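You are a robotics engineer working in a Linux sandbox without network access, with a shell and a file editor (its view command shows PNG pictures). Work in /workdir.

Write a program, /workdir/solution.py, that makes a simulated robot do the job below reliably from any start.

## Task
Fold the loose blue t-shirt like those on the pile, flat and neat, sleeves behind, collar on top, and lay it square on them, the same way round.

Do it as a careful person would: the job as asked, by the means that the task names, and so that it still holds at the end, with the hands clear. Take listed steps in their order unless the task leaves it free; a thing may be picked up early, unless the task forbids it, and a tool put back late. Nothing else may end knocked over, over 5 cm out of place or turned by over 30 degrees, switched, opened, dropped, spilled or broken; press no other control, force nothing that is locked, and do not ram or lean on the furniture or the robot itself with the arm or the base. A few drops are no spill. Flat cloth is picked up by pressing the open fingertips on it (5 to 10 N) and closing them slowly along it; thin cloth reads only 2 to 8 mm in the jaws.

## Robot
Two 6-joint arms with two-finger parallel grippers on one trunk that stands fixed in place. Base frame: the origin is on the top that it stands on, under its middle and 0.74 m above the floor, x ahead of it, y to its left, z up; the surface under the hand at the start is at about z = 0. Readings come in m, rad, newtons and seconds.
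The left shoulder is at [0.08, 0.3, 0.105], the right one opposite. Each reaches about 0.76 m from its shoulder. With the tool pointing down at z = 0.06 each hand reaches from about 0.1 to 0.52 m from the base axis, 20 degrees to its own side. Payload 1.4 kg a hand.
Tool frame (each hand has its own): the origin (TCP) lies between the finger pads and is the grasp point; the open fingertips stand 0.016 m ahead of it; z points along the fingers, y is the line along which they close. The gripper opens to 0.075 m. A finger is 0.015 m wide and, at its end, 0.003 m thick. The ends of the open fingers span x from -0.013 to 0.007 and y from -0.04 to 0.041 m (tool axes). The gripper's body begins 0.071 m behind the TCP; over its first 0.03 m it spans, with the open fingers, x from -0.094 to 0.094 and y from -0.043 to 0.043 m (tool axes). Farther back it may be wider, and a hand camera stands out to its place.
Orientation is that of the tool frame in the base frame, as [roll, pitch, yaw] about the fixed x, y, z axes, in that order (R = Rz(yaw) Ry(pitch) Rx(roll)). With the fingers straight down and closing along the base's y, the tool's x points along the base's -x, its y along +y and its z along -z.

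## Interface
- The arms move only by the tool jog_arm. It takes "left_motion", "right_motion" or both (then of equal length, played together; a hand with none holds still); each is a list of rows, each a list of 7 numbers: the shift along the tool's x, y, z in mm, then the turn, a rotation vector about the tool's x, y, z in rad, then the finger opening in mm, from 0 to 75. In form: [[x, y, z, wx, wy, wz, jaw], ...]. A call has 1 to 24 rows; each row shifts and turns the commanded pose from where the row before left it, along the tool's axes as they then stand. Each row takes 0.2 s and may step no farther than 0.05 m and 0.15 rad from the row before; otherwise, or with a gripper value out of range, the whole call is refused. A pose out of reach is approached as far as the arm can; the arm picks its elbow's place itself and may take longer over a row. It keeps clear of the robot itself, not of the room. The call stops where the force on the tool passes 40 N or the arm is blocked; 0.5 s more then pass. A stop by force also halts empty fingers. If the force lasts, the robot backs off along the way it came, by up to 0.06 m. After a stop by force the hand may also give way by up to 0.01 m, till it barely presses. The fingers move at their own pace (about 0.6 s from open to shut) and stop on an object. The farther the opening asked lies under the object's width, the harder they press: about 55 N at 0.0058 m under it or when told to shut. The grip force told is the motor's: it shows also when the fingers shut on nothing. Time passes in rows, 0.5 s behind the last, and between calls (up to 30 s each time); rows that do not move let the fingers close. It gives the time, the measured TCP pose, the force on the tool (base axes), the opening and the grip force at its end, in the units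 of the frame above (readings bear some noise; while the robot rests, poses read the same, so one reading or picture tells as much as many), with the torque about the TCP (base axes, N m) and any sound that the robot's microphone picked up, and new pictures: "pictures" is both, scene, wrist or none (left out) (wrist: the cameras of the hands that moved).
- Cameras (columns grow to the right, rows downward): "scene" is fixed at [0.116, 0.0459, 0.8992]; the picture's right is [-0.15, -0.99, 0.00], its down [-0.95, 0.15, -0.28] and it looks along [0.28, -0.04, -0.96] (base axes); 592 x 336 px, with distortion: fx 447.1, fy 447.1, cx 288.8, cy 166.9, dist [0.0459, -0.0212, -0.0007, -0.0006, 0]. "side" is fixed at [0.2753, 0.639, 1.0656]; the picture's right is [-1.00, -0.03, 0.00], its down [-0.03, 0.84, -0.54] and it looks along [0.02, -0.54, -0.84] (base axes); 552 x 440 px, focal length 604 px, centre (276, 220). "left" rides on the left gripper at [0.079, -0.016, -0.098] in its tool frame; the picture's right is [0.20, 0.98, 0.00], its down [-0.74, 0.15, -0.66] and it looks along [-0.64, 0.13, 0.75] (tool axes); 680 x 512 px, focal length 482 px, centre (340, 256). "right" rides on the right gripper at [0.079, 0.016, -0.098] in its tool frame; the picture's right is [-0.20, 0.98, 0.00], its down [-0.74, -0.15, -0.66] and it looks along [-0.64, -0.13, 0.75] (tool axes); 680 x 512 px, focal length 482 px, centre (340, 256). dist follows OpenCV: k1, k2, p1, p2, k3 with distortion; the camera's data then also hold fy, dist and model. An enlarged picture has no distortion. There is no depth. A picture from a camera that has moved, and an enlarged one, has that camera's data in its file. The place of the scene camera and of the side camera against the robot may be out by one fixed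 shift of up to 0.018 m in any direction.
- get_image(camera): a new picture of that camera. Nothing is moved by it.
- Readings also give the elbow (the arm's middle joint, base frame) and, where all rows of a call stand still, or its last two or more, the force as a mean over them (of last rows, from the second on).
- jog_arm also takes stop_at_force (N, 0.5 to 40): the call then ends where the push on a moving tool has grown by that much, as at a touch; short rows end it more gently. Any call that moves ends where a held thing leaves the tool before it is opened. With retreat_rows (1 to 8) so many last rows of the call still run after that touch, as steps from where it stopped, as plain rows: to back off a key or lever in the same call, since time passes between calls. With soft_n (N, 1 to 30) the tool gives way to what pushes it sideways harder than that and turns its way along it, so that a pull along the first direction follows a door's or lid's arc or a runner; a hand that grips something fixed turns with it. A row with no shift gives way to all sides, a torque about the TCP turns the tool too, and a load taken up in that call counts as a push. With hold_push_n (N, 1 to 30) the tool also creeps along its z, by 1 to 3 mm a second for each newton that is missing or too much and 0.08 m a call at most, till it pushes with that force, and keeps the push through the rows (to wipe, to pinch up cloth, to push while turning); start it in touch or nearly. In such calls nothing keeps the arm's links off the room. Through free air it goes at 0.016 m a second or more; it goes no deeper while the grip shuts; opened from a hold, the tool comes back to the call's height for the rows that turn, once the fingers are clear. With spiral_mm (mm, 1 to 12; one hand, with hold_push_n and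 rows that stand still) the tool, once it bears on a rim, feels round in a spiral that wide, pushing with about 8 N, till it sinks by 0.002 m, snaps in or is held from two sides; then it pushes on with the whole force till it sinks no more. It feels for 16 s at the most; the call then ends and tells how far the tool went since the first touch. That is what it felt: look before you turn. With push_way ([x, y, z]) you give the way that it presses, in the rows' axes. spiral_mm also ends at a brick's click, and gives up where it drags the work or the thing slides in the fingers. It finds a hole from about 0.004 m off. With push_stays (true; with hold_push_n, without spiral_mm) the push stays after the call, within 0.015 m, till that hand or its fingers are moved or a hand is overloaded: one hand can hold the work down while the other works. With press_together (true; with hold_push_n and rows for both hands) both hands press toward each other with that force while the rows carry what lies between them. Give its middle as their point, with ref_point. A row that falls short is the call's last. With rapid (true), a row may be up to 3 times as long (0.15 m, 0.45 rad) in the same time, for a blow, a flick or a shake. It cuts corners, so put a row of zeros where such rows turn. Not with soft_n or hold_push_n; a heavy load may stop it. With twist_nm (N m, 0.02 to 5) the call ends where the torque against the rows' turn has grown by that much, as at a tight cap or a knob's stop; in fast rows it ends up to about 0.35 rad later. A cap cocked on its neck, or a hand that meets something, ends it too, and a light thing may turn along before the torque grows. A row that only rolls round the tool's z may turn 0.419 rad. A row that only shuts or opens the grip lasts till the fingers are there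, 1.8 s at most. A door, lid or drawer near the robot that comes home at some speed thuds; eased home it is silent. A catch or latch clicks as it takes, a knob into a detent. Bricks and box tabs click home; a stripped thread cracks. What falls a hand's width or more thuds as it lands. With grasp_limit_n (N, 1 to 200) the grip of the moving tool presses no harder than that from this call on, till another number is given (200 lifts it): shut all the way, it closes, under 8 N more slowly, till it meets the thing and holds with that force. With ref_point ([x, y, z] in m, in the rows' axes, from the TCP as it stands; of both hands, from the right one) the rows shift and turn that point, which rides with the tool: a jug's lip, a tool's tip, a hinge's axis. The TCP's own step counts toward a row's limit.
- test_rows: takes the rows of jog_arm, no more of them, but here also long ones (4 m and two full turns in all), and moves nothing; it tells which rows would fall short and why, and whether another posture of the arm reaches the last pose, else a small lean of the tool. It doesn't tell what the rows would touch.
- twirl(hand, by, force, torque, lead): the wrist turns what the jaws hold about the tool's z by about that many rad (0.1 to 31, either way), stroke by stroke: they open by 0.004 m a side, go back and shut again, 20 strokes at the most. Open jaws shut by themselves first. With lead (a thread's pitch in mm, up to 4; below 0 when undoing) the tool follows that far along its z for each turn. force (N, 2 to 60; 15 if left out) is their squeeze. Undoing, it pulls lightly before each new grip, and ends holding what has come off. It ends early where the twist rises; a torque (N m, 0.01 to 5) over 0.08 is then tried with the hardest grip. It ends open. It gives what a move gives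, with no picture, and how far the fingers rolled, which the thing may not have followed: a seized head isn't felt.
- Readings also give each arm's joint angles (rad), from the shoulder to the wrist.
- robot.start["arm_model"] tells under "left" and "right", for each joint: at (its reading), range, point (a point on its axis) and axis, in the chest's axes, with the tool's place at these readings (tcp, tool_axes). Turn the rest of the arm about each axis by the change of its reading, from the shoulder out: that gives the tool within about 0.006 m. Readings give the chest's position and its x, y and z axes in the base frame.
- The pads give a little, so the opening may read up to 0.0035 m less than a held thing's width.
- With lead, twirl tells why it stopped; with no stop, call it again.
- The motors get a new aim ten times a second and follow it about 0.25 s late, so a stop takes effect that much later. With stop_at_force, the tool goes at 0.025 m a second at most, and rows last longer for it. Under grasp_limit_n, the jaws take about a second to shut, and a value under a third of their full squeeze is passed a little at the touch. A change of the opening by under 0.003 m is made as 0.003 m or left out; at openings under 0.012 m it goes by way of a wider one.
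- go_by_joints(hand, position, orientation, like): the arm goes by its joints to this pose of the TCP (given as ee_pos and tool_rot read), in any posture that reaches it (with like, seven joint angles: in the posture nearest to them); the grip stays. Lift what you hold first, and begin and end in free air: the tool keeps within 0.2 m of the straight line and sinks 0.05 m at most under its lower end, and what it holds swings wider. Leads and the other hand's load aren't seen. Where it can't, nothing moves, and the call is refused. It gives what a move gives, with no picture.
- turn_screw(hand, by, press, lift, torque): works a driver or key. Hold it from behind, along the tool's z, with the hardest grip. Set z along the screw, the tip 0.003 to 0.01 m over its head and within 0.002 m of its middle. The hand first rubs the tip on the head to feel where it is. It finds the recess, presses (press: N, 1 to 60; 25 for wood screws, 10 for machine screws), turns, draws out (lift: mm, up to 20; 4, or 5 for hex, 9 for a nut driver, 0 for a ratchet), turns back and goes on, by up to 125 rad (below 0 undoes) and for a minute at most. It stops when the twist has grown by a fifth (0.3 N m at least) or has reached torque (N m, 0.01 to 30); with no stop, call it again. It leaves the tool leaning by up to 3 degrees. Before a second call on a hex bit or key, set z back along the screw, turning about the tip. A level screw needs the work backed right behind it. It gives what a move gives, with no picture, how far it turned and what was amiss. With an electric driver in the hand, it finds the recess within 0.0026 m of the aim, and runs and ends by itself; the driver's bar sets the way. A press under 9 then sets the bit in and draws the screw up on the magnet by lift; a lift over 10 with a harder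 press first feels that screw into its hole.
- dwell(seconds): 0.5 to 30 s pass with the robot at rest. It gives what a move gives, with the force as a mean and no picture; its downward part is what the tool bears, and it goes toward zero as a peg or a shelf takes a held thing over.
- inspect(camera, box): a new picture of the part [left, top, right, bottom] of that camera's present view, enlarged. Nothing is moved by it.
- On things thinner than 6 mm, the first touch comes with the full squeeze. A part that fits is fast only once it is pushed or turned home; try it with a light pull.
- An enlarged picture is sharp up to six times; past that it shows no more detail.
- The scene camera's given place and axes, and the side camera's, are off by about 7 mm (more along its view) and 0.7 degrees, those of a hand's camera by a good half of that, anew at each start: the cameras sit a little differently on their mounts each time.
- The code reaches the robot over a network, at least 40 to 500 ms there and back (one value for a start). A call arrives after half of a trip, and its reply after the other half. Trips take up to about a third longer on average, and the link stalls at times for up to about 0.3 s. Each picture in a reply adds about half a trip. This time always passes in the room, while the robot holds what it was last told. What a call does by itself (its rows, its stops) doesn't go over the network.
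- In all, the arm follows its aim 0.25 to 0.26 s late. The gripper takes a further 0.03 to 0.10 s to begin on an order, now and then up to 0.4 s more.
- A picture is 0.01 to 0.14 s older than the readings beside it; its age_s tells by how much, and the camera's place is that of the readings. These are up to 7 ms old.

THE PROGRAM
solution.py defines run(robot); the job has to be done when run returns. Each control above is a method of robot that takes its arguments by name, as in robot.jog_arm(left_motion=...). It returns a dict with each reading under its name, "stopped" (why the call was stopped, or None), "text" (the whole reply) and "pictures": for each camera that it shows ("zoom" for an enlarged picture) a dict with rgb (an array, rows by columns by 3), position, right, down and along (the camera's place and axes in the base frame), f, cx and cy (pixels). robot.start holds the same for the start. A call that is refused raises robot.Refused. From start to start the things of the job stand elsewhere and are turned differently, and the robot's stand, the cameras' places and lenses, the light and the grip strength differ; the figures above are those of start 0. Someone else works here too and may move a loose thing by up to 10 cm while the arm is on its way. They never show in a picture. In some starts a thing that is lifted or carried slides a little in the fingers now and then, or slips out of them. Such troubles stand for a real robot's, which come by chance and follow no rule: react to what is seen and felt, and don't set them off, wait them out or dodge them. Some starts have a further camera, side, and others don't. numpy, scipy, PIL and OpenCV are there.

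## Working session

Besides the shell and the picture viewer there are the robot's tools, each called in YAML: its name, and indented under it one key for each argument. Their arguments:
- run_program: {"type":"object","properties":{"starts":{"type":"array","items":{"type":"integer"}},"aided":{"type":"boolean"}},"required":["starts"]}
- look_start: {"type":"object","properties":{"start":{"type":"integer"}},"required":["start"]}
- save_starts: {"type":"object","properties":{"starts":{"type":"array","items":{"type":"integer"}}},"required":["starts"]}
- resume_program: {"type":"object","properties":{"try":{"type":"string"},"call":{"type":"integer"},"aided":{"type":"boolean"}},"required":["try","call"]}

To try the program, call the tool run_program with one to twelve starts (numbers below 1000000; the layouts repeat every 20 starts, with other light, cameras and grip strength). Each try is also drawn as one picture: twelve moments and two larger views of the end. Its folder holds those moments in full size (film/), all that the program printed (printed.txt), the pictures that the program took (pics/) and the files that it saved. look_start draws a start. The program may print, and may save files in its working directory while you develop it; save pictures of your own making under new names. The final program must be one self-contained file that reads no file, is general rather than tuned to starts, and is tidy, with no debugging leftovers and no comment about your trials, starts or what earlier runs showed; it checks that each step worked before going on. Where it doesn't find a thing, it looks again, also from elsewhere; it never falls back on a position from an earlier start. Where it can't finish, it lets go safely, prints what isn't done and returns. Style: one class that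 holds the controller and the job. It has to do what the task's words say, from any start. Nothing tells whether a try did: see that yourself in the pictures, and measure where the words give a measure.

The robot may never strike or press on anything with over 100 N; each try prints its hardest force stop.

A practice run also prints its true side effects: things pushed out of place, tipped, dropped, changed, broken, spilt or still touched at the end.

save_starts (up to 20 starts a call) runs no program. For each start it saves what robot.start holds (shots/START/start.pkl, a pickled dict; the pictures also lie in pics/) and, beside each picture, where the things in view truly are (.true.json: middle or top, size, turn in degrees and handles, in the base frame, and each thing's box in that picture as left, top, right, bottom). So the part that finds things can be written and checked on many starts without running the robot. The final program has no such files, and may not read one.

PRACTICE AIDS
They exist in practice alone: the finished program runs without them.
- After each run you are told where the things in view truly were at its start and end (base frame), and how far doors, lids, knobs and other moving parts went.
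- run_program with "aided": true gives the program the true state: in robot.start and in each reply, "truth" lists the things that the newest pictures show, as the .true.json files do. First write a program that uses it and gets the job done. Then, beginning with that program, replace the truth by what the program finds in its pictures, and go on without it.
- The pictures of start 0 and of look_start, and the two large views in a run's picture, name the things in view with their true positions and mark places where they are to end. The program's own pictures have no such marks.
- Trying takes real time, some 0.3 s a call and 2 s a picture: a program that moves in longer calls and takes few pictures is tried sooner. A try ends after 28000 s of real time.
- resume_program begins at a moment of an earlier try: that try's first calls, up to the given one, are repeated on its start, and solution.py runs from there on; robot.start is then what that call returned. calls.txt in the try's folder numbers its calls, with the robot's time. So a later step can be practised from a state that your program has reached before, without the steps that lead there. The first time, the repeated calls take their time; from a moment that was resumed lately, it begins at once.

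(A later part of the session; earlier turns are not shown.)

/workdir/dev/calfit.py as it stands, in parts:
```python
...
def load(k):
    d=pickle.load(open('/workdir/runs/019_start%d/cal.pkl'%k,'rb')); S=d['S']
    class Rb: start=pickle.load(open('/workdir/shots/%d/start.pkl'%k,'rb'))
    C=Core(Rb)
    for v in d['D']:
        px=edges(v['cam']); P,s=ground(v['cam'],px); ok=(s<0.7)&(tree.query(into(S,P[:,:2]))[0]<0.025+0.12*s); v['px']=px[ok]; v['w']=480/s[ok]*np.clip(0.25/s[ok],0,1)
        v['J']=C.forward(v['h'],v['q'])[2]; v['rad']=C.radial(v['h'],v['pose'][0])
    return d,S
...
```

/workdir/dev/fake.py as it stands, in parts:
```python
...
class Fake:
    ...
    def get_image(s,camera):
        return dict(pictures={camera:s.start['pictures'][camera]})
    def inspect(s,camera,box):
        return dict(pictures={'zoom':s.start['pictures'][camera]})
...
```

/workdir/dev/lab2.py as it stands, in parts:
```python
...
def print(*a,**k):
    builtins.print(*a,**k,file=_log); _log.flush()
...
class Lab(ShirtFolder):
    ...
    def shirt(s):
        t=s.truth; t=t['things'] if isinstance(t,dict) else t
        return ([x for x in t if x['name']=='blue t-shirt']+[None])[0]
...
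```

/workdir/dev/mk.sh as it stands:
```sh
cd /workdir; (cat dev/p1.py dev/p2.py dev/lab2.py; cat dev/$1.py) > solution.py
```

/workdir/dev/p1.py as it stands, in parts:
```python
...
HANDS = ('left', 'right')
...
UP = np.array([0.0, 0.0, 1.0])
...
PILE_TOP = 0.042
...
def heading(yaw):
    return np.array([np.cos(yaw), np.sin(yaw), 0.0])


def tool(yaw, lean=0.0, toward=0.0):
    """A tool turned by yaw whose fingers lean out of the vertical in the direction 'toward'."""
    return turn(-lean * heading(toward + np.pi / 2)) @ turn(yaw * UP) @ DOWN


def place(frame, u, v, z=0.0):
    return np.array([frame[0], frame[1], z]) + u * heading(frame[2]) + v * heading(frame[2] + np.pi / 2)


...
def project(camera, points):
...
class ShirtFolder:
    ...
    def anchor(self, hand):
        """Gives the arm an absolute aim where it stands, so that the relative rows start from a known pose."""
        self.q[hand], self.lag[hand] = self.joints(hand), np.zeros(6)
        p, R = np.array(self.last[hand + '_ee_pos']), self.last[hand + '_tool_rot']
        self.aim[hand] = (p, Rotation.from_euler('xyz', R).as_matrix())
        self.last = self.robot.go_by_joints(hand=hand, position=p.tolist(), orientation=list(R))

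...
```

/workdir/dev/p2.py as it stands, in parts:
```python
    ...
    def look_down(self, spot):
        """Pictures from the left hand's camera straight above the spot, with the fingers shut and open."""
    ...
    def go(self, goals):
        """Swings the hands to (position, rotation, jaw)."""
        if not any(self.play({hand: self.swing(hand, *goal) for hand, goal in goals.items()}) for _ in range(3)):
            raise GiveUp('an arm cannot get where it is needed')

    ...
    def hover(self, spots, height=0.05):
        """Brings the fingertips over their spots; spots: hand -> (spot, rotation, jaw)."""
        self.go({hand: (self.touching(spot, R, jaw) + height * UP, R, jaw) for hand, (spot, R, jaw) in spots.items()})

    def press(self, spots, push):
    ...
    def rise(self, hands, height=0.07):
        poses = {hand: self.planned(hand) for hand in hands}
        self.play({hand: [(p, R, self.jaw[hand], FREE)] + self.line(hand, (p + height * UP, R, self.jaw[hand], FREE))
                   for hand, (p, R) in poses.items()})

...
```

View /tmp/a.png

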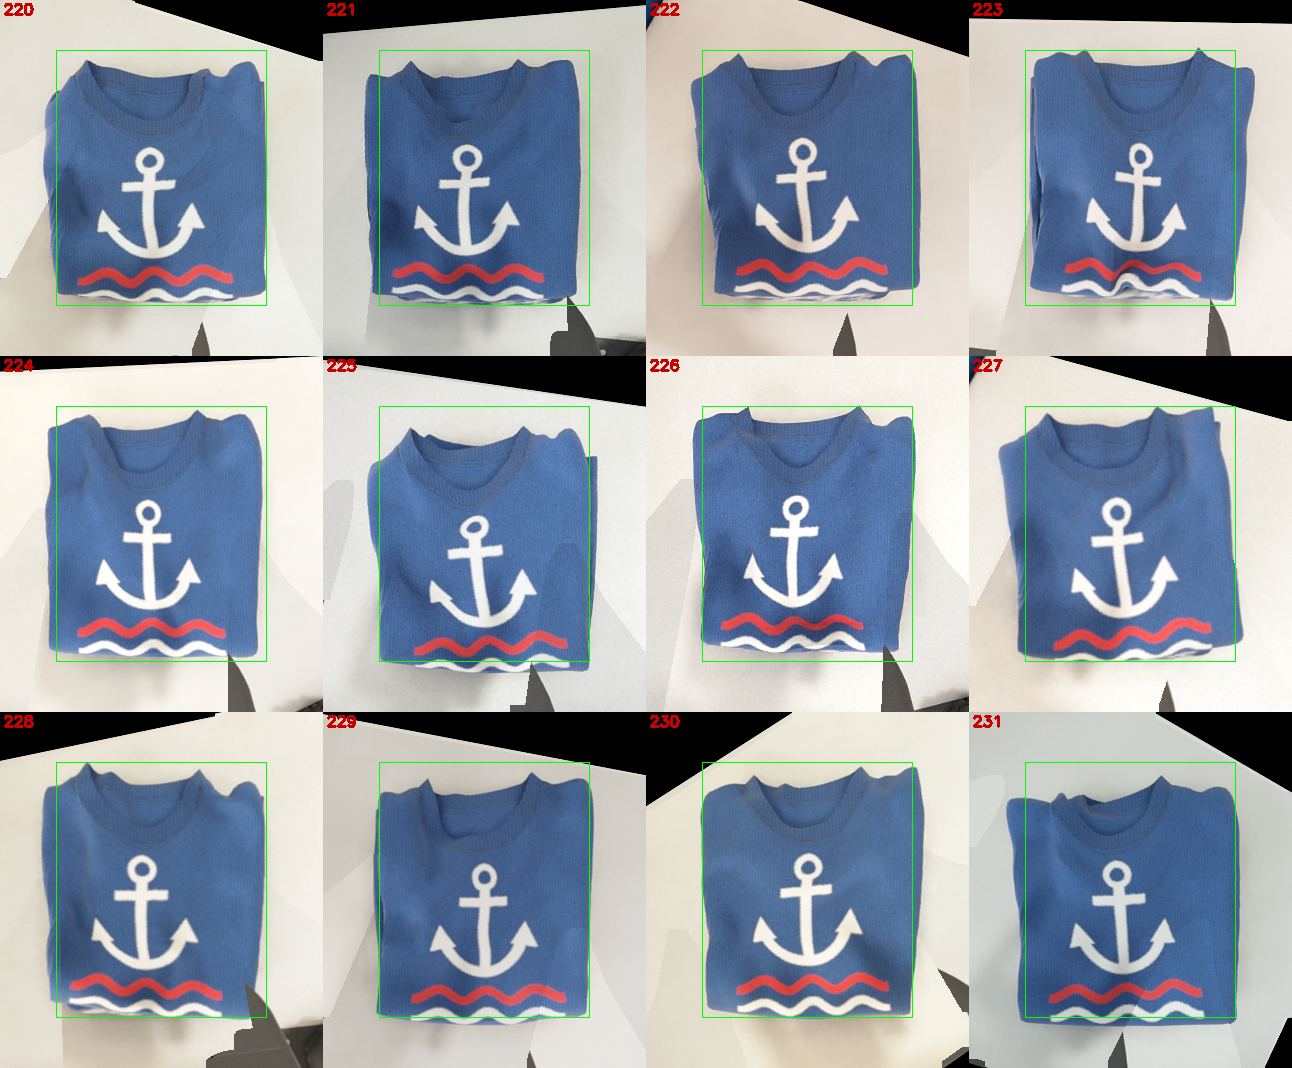

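View /workdir/runs/030_start231/film.png

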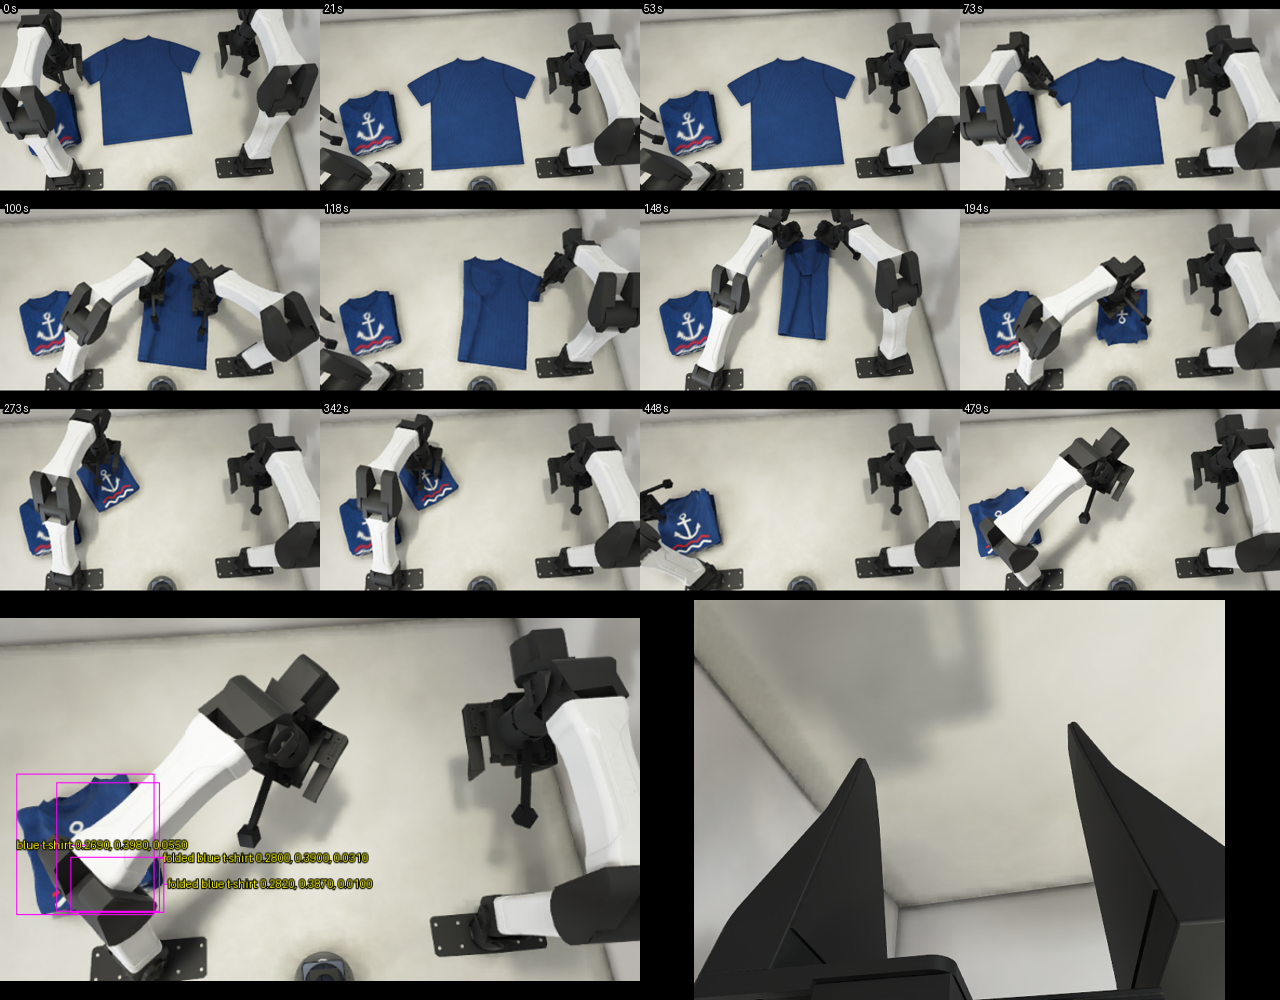

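```bash
cd /workdir; grep  "^folded\|^stage\|^onpile\|^held" runs/030_start231/log.txt; grep -A1 "bring_to_pile.shove " runs/030_start231/log.txt | grep " l p";echo; grep  "^folded\|^stage\|^onpile\|^held" runs/030_start224/log.txt; for d in runs/02[789]_* runs/030_*; do echo -n "${d: -3}:$(grep -c 'bring_to_pile.shove ' $d/log.txt)/$(grep -c 'slide_shirt.press\|put_right.slide_shirt ' $d/log.txt) "; done
```

```text
folded [ 0.271 -0.024  3.055] [0.226 0.202] 1.0 0.85
folded [0.27 0.38 0.27] [0.219 0.186] 0.71 0.72
stage [0.32 0.02 0.33]
folded [0.319 0.031 0.391] [0.227 0.203] 0.73 0.84
stage [0.443 0.187 0.33 ]
folded [0.423 0.176 0.431] [0.228 0.201] 0.69 0.84
stage [0.443 0.187 0.33 ]
folded [0.436 0.18  0.508] [0.228 0.201] 0.92 0.85
stage [0.443 0.187 0.33 ]
folded [0.437 0.181 0.508] [0.228 0.2  ] 0.89 0.84
stage [0.443 0.187 0.33 ]
folded [0.439 0.182 0.51 ] [0.227 0.201] 0.9 0.85
stage [0.443 0.187 0.33 ]
folded [0.441 0.183 0.497] [0.227 0.2  ] 0.89 0.85
stage [0.443 0.187 0.33 ]
folded [0.441 0.184 0.493] [0.227 0.2  ] 0.94 0.85
stage [0.443 0.187 0.33 ]
folded [0.442 0.186 0.474] [0.227 0.2  ] 0.87 0.85
stage [0.443 0.187 0.33 ]
folded [0.442 0.186 0.473] [0.225 0.199] 0.95 0.86
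stage [0.443 0.187 0.33 ]
folded [0.269 0.381 0.277] [0.218 0.186] 0.68 0.73
stage [0.443 0.19  0.337]
held [-0.022  0.062] -0.13638732037530543
onpile [-0.014 -0.001] 0.06 0.72 [-0.12  -0.105] [0.101 0.103]
onpile [0.001 0.013] 0.07 0.73 [-0.108 -0.093] [0.114 0.116]
    l p[322  25  19] err[ 2  5 -3] rot[2 0 1] F[ 3 -4  5] w74.6
    l p[443 190  16] err[ 0  3 -6] rot[1 1 0] F[ 4 -3  2] w74.9
    l p[448 192  19] err[ 6  4 -3] rot[ 1 -1  0] F[-7  2 -1] w74.9
    l p[447 189  20] err[ 4  1 -2] rot[ 1 -1  0] F[-3  2  1] w74.9
    l p[447 188  21] err[ 4  1 -1] rot[ 1 -1  0] F[-2  1  0] w74.9
    l p[448 187  21] err[ 6 -1 -1] rot[ 1 -1  0] F[0 1 1] w74.9
    l p[446 187  19] err[ 3 -1 -3] rot[ 0 -1  0] F[-2  0  1] w74.9
    l p[445 188  19] err[ 3  0 -3] rot[0 0 0] F[-6  2  0] w74.9
    l p[444 186  19] err[ 2 -1 -3] rot[0 0 0] F[-1  1  2] w74.9

folded [ 0.271 -0.049  3.019] [0.226 0.19 ] 1.0 0.87
folded [ 0.316  0.376 -0.446] [0.219 0.185] 0.76 0.7
stage [ 0.32   0.02  -0.181]
folded [ 0.315  0.032 -0.12 ] [0.222 0.196] 0.79 0.86
stage [ 0.32   0.117 -0.386]
folded [ 0.317  0.112 -0.498] [0.223 0.193] 0.76 0.86
stage [ 0.32   0.117 -0.386]
folded [ 0.322  0.116 -0.385] [0.223 0.193] 0.92 0.86
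stage [ 0.32   0.117 -0.386]
folded [ 0.315  0.376 -0.444] [0.218 0.185] 0.74 0.7
stage [ 0.32   0.117 -0.384]
held [-0.02  0.06] 9.1701017076673e-05
onpile [-0.002  0.001] -0.02 0.8 [-0.115 -0.108] [0.105 0.094]
onpile [0.005 0.013] 0.06 0.75 [-0.106 -0.093] [0.113 0.101]
160:2/4 161:2/6 163:2/8 164:2/8 166:3/8 167:2/6 170:2/8 171:2/4 172:2/6 174:2/6 178:2/8 179:2/8 182:2/6 184:2/8 185:2/6 186:2/6 188:2/6 189:2/6 190:3/6 193:2/6 195:3/8 196:2/6 197:2/6 199:2/6 200:2/6 202:2/4 204:2/6 205:2/8 206:2/6 209:2/12 210:3/6 213:2/8 214:2/8 215:3/6 216:3/8 219:2/8 220:2/10 221:2/6 222:2/6 223:3/8 224:3/8 225:2/8 226:2/6 227:2/8 228:2/8 229:2/8 230:3/6 231:9/4 
```

```bash
cd /workdir; cat dev/tops.py; ls runs/*/oblique.png | wc -l; python3 - <<'E'
import cv2,glob,numpy as np
fs=sorted(glob.glob('runs/*/oblique.png'))[-6:]; print(fs)
ims=[cv2.resize(cv2.imread(f),(640,362)) for f in fs]
ims=[(255*(i/255.)**0.7).astype(np.uint8) for i in ims]
cv2.imwrite('/tmp/a.png',np.vstack([np.hstack(ims[i:i+2]) for i in range(0,6,2)]))
E
python3 - <<'E'
import json,glob
f=sorted(glob.glob('/workdir/shots/*/pics/*side*.true.json'))[0]; print(open(f).read()[:2500])
E
```

```text
"""usage: tops.py out.png cols name[,name] folders...  rectified views with a grid"""
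import sys,glob,re,os; sys.path.insert(0,'/workdir/dev')
from base import *
X0,X1,Y0,Y1=[float(v) for v in os.environ.get('BOX','0.06,0.64,-0.22,0.22').split(',')]; RES=float(os.environ.get('RES',0.0014))
out,cols,names=sys.argv[1],int(sys.argv[2]),sys.argv[3].split(','); ims=[]
for d in sys.argv[4:]:
    for n in names:
        f=sorted(glob.glob(d+'/[0-9][0-9]_%s.png'%n))
        if not f: im=np.zeros((len(np.arange(X1,X0,-RES)),len(np.arange(Y1,Y0,-RES)),3),np.uint8)
        else:
            c=loadcam(f[-1]); im=topview(c,X0,X1,Y0,Y1,float(os.environ.get('Z',0.005)),RES)[...,::-1].copy()
            im=(255*(im/255.)**0.7).astype(np.uint8)
            for y in np.arange(-0.3,0.71,0.1):
                for x in np.arange(0,0.71,0.1): cv2.circle(im,(int((Y1-y)/RES),int((X1-x)/RES)),2,(0,0,255),-1)
        cv2.putText(im,re.sub('.*start','',d)+' '+n,(3,14),0,0.5,(0,0,200),2); ims.append(im)
while len(ims)%cols: ims.append(ims[0]*0)
cv2.imwrite(out,np.vstack([np.hstack(ims[i:i+cols]) for i in range(0,len(ims),cols)]))
12
['runs/028_start190/oblique.png', 'runs/028_start193/oblique.png', 'runs/028_start195/oblique.png', 'runs/028_start196/oblique.png', 'runs/028_start197/oblique.png', 'runs/028_start199/oblique.png']
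{"time_s": 0.0, "things": [{"name": "blue t-shirt", "centre": [0.364, 0.051, 0.002], "corners": [[0.491, -0.195, 0.003], [0.467, 0.309, 0.003], [0.125, 0.207, 0.002], [0.141, -0.126, 0.002]], "top_z": 0.008, "own_corners": [[0.141, -0.126, 0.002], [0.125, 0.207, 0.002], [0.467, 0.309, 0.003], [0.491, -0.195, 0.003]], "lies_open": 1.0, "neck": [0.567, 0.061, 0.002], "box": [133, 160, 353, 387]}, {"name": "folded blue t-shirt", "centre": [0.236, 0.496, 0.031], "size": [0.189, 0.229, 0.021], "yaw": -62.0, "tilt": 0, "foot_top_z": [0.021, 0.042], "box": [287, 421, 345, 440]}, {"name": "folded blue t-shirt", "centre": [0.239, 0.484, 0.01], "size": [0.189, 0.229, 0.021], "yaw": -64.0, "tilt": 0, "foot_top_z": [-0.002, 0.022], "box": [286, 421, 348, 440]}]}
```

View /tmp/a.png

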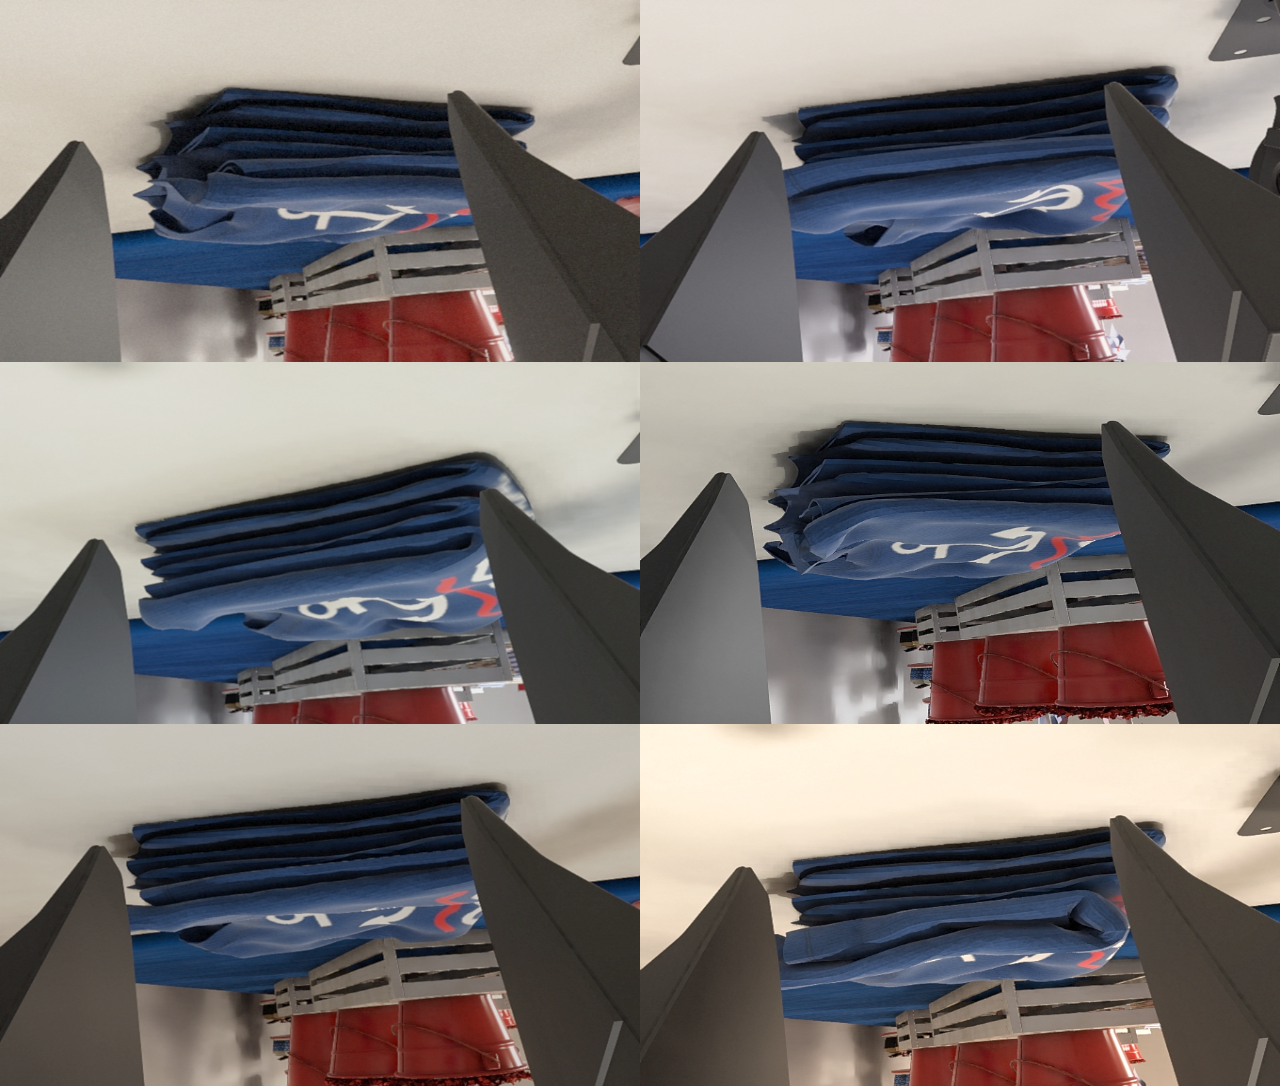

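```bash
cd /workdir; grep -l "pickle.load" dev/e*.py dev/lab*.py; f=$(grep -l "pickle.load" dev/e*.py | tail -1); cat $f; tail -12 runs/030_start228/calls.txt | cut -c1-200; ls runs | sed 's/_.*//' | uniq -c | tr '\n' ' '
```

```text
dev/e12.py
dev/e14.py
def run(robot):
    if 'arm_model' not in robot.start:
        import pickle; robot.start['arm_model']=pickle.load(open('/workdir/shots/8/start.pkl','rb'))['arm_model']
    b=Lab(robot); b.scene=None; h='left'; V=VARIANT
    for g in HANDS: b.anchor(g)
    C=np.array([0.48,0.022,0.0]); Pf=np.array([0.241,0.47,np.radians(-6)])
    gp=np.array(V['grip']); n=gp/np.linalg.norm(gp); head=np.arctan2(n[1],n[0])
    e=place([0,0,Pf[2]],*n)
    B=np.array([*(Pf[:2]-e[:2]*V['back']),Pf[2]]); print(B)
    # one-hand slide
    T=tool(0.0,0.15,0.0); g=(0.0,0.03); z=b.touch_height(T,75)
    b.do('over',{h:b.swing(h,place(C,*g,0.08),T,75)})
    z+=b.feel({h:(place(C,*g,z),T,75)},0.022)[h]
    P=[(place(C+(B-C)*t,*g,z),Rz((B-C)[2]*t)@T,75,3) for t in np.linspace(0,1,16)]
    b.do('slide',{h:P}); b.do('up',{h:[(*P[-1][:3],0)]+b.line(h,(P[-1][0]+0.07*UP,P[-1][1],75,0))}); b.park([h]); b.zoom('slid',P=(0.33,0.2,0))
    t=b.shirt(); B[:2]=t['centre'][:2] if t['lies_open']<0.5 else B[:2]; B[0]-=0.003
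    b.do('obs',{'right':b.swing('right',np.array([0.33,-0.1,0.14]),tool(1.2,0.7,1.2),75)})
    yaw=B[2]+head-np.pi/2
    R0=Rz(yaw)@Rx(-V.get('tilt',0.12))@DOWN
    p0=b.pinch({h:(place(B,*(gp-n*V.get('depth',0.04))),R0,66,1)},push=4,feel=True,above=0.022,clear=0.06)[h]
    b.peek('a')
    R1=Rz(yaw)@Rx(-V.get('tau',0.1))@Ry(0.2)@DOWN; H=V['H']
    end=place(Pf,*(gp-n*0.015)); start=p0*[1,1,0]
    pt=lambda t,z:(start+(end-start)*t+UP*z-TIP*R1[:,2],R1,0,0)
    b.do('lift',{h:b.line(h,pt(0.12,H*0.8),pt(0.3,H),step=0.02)}); b.peek('b')
    b.do('lay',{h:b.line(h,pt(0.6,H),step=0.02)}); b.peek('c')
    b.do('lay',{h:b.line(h,pt(0.85,max(0.075,H-0.02)),pt(1,0.06),step=0.02)}); b.peek('d')
    b.let_go({h:(*pt(1,0.06)[:2],e)},open_=40,wipe=0.015,lift=0.1)
    b.do('away',{h:b.line(h,(np.array([0.25,0.3,0.2]),tool(0.3,0.3,0),44,0))}); b.peek('e')
    b.park(['right']); b.do('away',{h:b.swing(h,np.array([0.3,0.1,0.14]),tool(-0.6,0.1,-0.6),44)}); b.zoom('laid',P=(0.28,0.42,0),half=0.22)
    b.zoom('side',P=(0.26,0.42,0),half=0.22,cam='side') if 'side' in robot.start['pictures'] else 0
120 250.8 s jog_arm
121 252.7 s jog_arm
122 260.3 s jog_arm
123 265.8 s jog_arm
124 266.8 s jog_arm
125 266.9 s get_image
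126 268.2 s jog_arm
127 268.3 s get_image
128 270.5 s go_by_joints
129 271.3 s go_by_joints
130 276.8 s jog_arm
131 281.6 s jog_arm
      1 002       1 003       1 004       1 005       3 006       3 007       5 008       4 009      12 010      12 011      12 012      12 013       1 014       1 015      12 016       1 017      12 018       6 019      12 020      12 021       1 022      12 023      12 024      12 025      12 026      12 027      12 028      12 029      12 030 
```

```bash
cd /workdir; cat > dev/e26.py <<'E'
def start(robot,k):
    if 'arm_model' not in robot.start: robot.start['arm_model']=pickle.load(open('/workdir/shots/%d/start.pkl'%k,'rb'))['arm_model']
    b=Lab(robot)
    for h in HANDS: b.anchor(h)
    return b,np.load('/workdir/dev/piles.npy')[k]
def views(b,pile,name):
    c=np.array([pile[0],pile[1],0.06])
    b.go({'left':(np.array([0.12,0.55,0.26]),tool(1.4,0.3,1.4),75)})
    v=b.robot.get_image(camera='right')['pictures']['right']; uv=project(v,c[None])[0]
    r=b.robot.inspect(camera='right',box=[int(max(0,uv[0]-230)),int(max(0,uv[1]-110)),int(min(680,uv[0]+230)),int(min(512,uv[1]+110))]); cv2.imwrite('ob_%s.png'%name,r['pictures']['zoom']['rgb'][::-1,::-1,::-1])
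    b.truth=r['truth']; print(name,b.shirt())
def trial(robot):
    b,pile=start(robot,8)
    c=np.array([pile[0],pile[1],0.0]); a=np.arctan2(c[1]+0.25,c[0]-0.2); b.go({'right':(c-0.33*heading(a)+0.13*UP,tool(a,0.62,a),75)})
    views(b,pile,'0')
    def pat(u,v,yaw,push=8,jaw=75):
        s=(place(pile,u,v,PILE_TOP+0.008),tool(pile[2]+yaw),jaw); b.hover({'left':s},0.055); b.press({'left':s},push); b.rise(['left'],0.055)
    for v in (0.05,0.025,-0.025,-0.05): pat(-0.09,v,0)
    views(b,pile,'1')
    for u in (-0.04,0.01,0.06):
        for v in (0.04,-0.04): pat(u,v,0)
    views(b,pile,'2')
    b.look_down(pile)
E
sh dev/mk.sh e26; ls shots | tr '\n' ' '
```

```text
0 1 10 11 12 13 14 15 16 17 18 19 2 3 4 5 6 7 8 9 
```

resume_program:
  try: "030_start228"
  call: 127
  aided: true

```text
start 228: the program ran to its end; ended at 350 s after 46 calls; force stops 0; side effects: none; picture: runs/031_start228/film.png
truly, at the start (base frame, m): blue t-shirt middle [0.414, 0.0, 0.002], its own corners (two of the hem, then the upper outer ends) [[0.208, -0.198, 0.002], [0.161, 0.132, 0.002], [0.492, 0.266, 0.003], [0.563, -0.234, 0.003]], the middle of its top edge [0.615, 0.028, 0.002], 100% lying open; folded blue t-shirt middle [0.241, 0.47, 0.031], turned -96.0 degrees; folded blue t-shirt middle [0.239, 0.457, 0.01], turned -99.0 degrees
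truly, at the end (base frame, m): blue t-shirt middle [0.234, 0.47, 0.053], its own corners (two of the hem, then the upper outer ends) [[0.328, 0.503, 0.047], [0.309, 0.387, 0.047], [0.284, 0.491, 0.057], [0.24, 0.484, 0.047]], the middle of its top edge [0.343, 0.469, 0.047], 28% lying open; folded blue t-shirt middle [0.241, 0.471, 0.031], turned -96.0 degrees; folded blue t-shirt middle [0.239, 0.457, 0.01], turned -99.0 degrees; shredded paper tuft middle [0.189, 0.893, 0.243], turned -118.0 degrees
truly, parts that move: right small pail handle turns from 0 (shut) to 266 (open) degrees: -0 at the start, -0 to -0 on the way, -0 at the end
```

```bash
cd /workdir; grep "^[012] {" runs/031_start228/log.txt | cut -c1-420; grep -A1 "press" runs/031_start228/log.txt | grep " l p"; python3 - <<'E'
import cv2,glob,numpy as np
fs=sorted(glob.glob('runs/031_start228/ob_*.png'))
ims=[cv2.resize(cv2.imread(f),(920,440)) for f in fs]
ims=[(255*(i/255.)**0.6).astype(np.uint8) for i in ims]
cv2.imwrite('/tmp/a.png',np.vstack(ims))
E
```

```text
0 {'name': 'blue t-shirt', 'centre': [0.235, 0.47, 0.055], 'corners': [[0.344, 0.551, 0.053], [0.157, 0.568, 0.056], [0.123, 0.395, 0.056], [0.315, 0.363, 0.055]], 'top_z': 0.081, 'own_corners': [[0.329, 0.502, 0.048], [0.31, 0.387, 0.046], [0.282, 0.492, 0.061], [0.24, 0.484, 0.047]], 'lies_open': 0.27, 'neck': [0.341, 0.471, 0.044]}
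1 {'name': 'blue t-shirt', 'centre': [0.234, 0.47, 0.054], 'corners': [[0.344, 0.552, 0.053], [0.151, 0.568, 0.052], [0.121, 0.396, 0.05], [0.315, 0.363, 0.055]], 'top_z': 0.081, 'own_corners': [[0.329, 0.502, 0.048], [0.31, 0.387, 0.046], [0.282, 0.492, 0.061], [0.24, 0.484, 0.047]], 'lies_open': 0.27, 'neck': [0.341, 0.47, 0.045]}
2 {'name': 'blue t-shirt', 'centre': [0.234, 0.47, 0.053], 'corners': [[0.342, 0.556, 0.044], [0.151, 0.569, 0.052], [0.121, 0.396, 0.051], [0.314, 0.361, 0.052]], 'top_z': 0.077, 'own_corners': [[0.328, 0.503, 0.047], [0.309, 0.387, 0.047], [0.284, 0.491, 0.057], [0.24, 0.484, 0.047]], 'lies_open': 0.28, 'neck': [0.343, 0.469, 0.047]}
    l p[159 530  64] err[ 2  1 -2] rot[ 0 -1 -1] F[-1  2 11] w74.8
    l p[157 504  65] err[ 3 -1 -1] rot[ 0 -1  1] F[-1  1 12] w74.8
    l p[150 452  66] err[ 1 -2  0] rot[-1  0  0] F[-2  3 12] w74.8
    l p[148 428  63] err[ 2 -2 -3] rot[-1  0  1] F[0 1 9] w74.8
    l p[207 514  65] err[ 2  0 -1] rot[ 0 -1  0] F[ 0  1 13] w74.8
    l p[199 433  65] err[ 2 -2 -1] rot[-1 -1  1] F[ 0  2 12] w74.6
    l p[256 508  66] err[ 0 -1  0] rot[ 0  0 -1] F[ 1  1 13] w74.8
    l p[249 427  66] err[ 2 -2  0] rot[-1  0  1] F[-1  1 11] w74.8
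    l p[307 503  63] err[ 2 -1 -3] rot[-1 -1 -1] F[ 1 -2 10] w74.6
    l p[297 421  65] err[ 1 -3 -1] rot[-1  0  1] F[-2  2 11] w74.8
```

View /tmp/a.png

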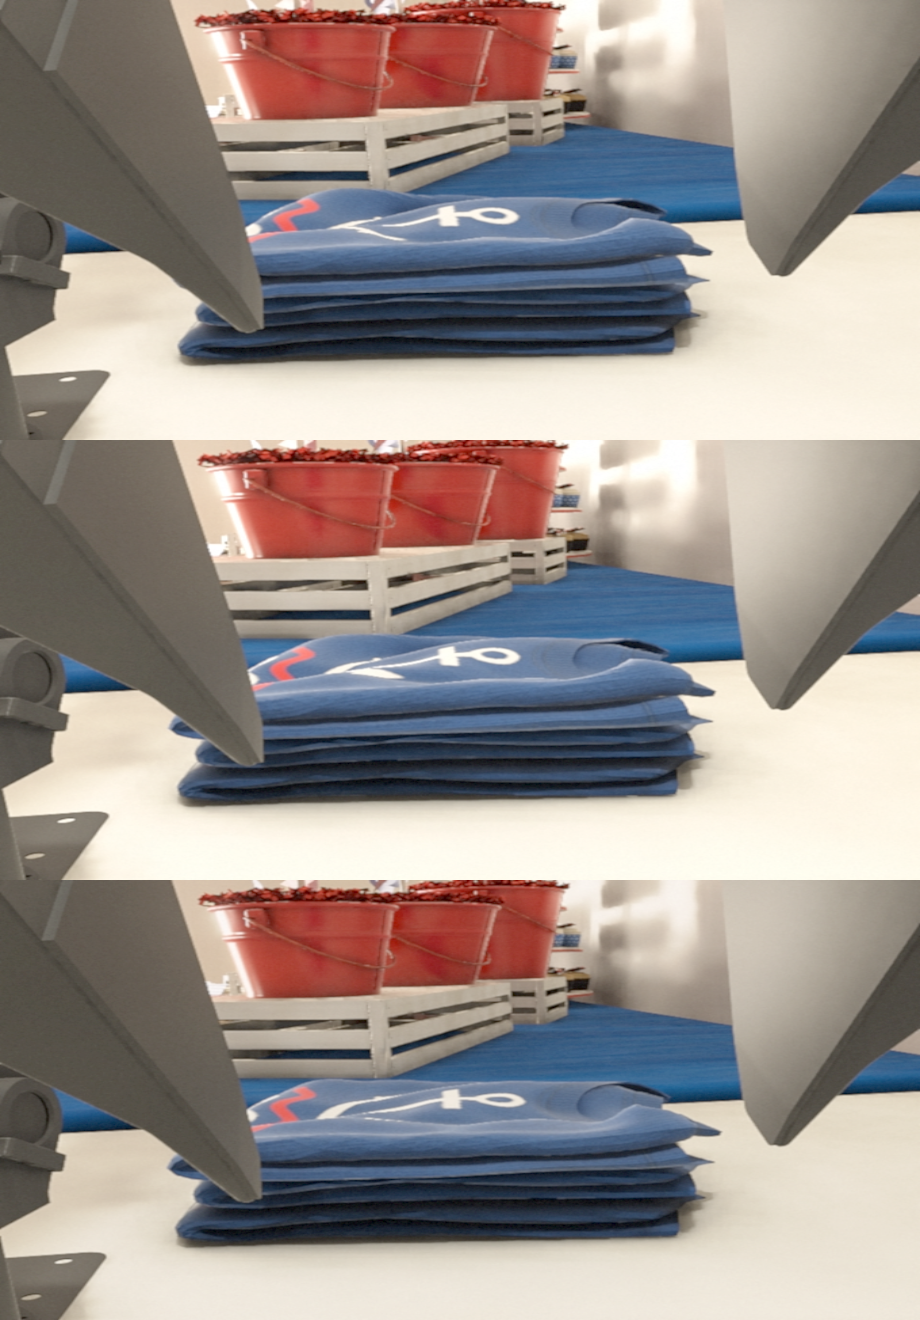

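```bash
cd /workdir; python3 - <<'E'
s=open('dev/e26.py').read()
s=s[:s.index("    for v in (0.05,0.025")]+'''    for v in (0.045,0.015,-0.015,-0.045): pat(-0.092,v,0,5)
    for v in (0.075,-0.075):
        for u in (-0.04,-0.005,0.03,0.055): pat(u,v,1.57*np.sign(v),5)
    views(b,pile,'1')
    for u in (0.05,0.08,-0.04,0): pat(u,0,0,5,50)
    views(b,pile,'2')
    b.look_down(pile)
'''
open('dev/e27.py','w').write(s)
E
sh dev/mk.sh e27
```

```text
(no output)
```

resume_program:
  try: "030_start228"
  call: 127
  aided: true

```text
start 228: the program ran to its end; ended at 392 s after 67 calls; force stops 0; side effects: none; picture: runs/032_start228/film.png
truly, at the start (base frame, m): blue t-shirt middle [0.414, 0.0, 0.002], its own corners (two of the hem, then the upper outer ends) [[0.208, -0.198, 0.002], [0.161, 0.132, 0.002], [0.492, 0.266, 0.003], [0.563, -0.234, 0.003]], the middle of its top edge [0.615, 0.028, 0.002], 100% lying open; folded blue t-shirt middle [0.241, 0.47, 0.031], turned -96.0 degrees; folded blue t-shirt middle [0.239, 0.457, 0.01], turned -99.0 degrees
truly, at the end (base frame, m): blue t-shirt middle [0.235, 0.47, 0.052], its own corners (two of the hem, then the upper outer ends) [[0.328, 0.504, 0.048], [0.31, 0.387, 0.047], [0.282, 0.493, 0.058], [0.239, 0.484, 0.047]], the middle of its top edge [0.343, 0.471, 0.043], 27% lying open; folded blue t-shirt middle [0.241, 0.471, 0.031], turned -96.0 degrees; folded blue t-shirt middle [0.239, 0.457, 0.01], turned -99.0 degrees; shredded paper tuft middle [0.189, 0.893, 0.243], turned -118.0 degrees
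truly, parts that move: right small pail handle turns from 0 (shut) to 266 (open) degrees: -0 at the start, -0 to -0 on the way, -0 at the end
```

```bash
cd /workdir; cat > dev/obs.py <<'E'
import cv2,glob,numpy as np,sys
rows=[]
for d in sys.argv[2:]:
    fs=sorted(glob.glob(d+'/ob_*.png'))
    ims=[cv2.resize(cv2.imread(f),(920,440))[130:400,140:780] for f in fs]
    rows.append(np.vstack([(255*(i/255.)**0.6).astype(np.uint8) for i in ims]))
cv2.imwrite(sys.argv[1],np.hstack(rows))
E
grep "^[012] {" runs/032_start228/log.txt | cut -c1-420; grep -A1 "press" runs/032_start228/log.txt | grep " l p"; python3 dev/obs.py /tmp/a.png runs/031_start228 runs/032_start228; RES=0.0007 python3 dev/last.py /tmp/b.png 3 runs/030_start228 runs/031_start228 runs/032_start228
```

```text
0 {'name': 'blue t-shirt', 'centre': [0.235, 0.47, 0.055], 'corners': [[0.344, 0.551, 0.053], [0.157, 0.568, 0.056], [0.123, 0.395, 0.056], [0.315, 0.363, 0.055]], 'top_z': 0.081, 'own_corners': [[0.329, 0.502, 0.048], [0.31, 0.387, 0.046], [0.282, 0.492, 0.061], [0.24, 0.484, 0.047]], 'lies_open': 0.27, 'neck': [0.341, 0.471, 0.044]}
1 {'name': 'blue t-shirt', 'centre': [0.234, 0.47, 0.053], 'corners': [[0.344, 0.556, 0.052], [0.15, 0.567, 0.05], [0.123, 0.394, 0.052], [0.315, 0.362, 0.053]], 'top_z': 0.076, 'own_corners': [[0.328, 0.503, 0.047], [0.31, 0.387, 0.047], [0.282, 0.492, 0.06], [0.24, 0.484, 0.047]], 'lies_open': 0.28, 'neck': [0.343, 0.471, 0.045]}
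2 {'name': 'blue t-shirt', 'centre': [0.235, 0.47, 0.052], 'corners': [[0.346, 0.553, 0.051], [0.15, 0.567, 0.05], [0.123, 0.394, 0.052], [0.315, 0.362, 0.053]], 'top_z': 0.077, 'own_corners': [[0.328, 0.504, 0.048], [0.31, 0.387, 0.047], [0.282, 0.493, 0.058], [0.239, 0.484, 0.047]], 'lies_open': 0.27, 'neck': [0.343, 0.471, 0.043]}
    l p[157 525  64] err[ 3  1 -2] rot[ 0 -1 -1] F[0 2 7] w74.8
    l p[154 493  66] err[ 3 -1  0] rot[ 0 -1  1] F[-1  1 10] w74.8
    l p[149 464  66] err[ 1 -1  0] rot[-1 -1  0] F[-2  2  9] w74.8
    l p[146 433  66] err[ 1 -2  0] rot[-1  0  0] F[-2  2 10] w74.8
    l p[210 549  69] err[1 1 3] rot[ 0 -1  0] F[2 0 9] w74.8
    l p[247 544  68] err[ 3 -1  2] rot[ 0 -1  0] F[-2  0 10] w74.8
    l p[281 542  67] err[2 0 1] rot[ 0 -1  0] F[-1  0  8] w74.8
    l p[305 539  67] err[2 0 1] rot[ 0 -1  0] F[ 0  2 10] w74.8
    l p[194 402  69] err[1 2 3] rot[2 1 1] F[ 1 -1  1] w74.8
    l p[228 395  65] err[ 0 -1 -1] rot[-1  0  1] F[-1  1  8] w74.8
    l p[264 389  66] err[ 1 -3  0] rot[-1  0  0] F[1 1 8] w74.8
    l p[288 388  65] err[ 0 -2 -1] rot[-1  0  0] F[0 1 9] w74.8
    l p[292 464  65] err[ 1 -1 -1] rot[-1 -1  0] F[-2  1  7] w49.8
    l p[322 459  63] err[ 1 -2 -3] rot[-1  0  1] F[0 2 5] w49.8
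    l p[202 473  65] err[ 1 -1 -1] rot[-1 -1  0] F[ 0 -2  9] w49.8
    l p[242 468  66] err[ 1 -2  0] rot[ 0 -1  1] F[ 0  1 10] w49.6
```

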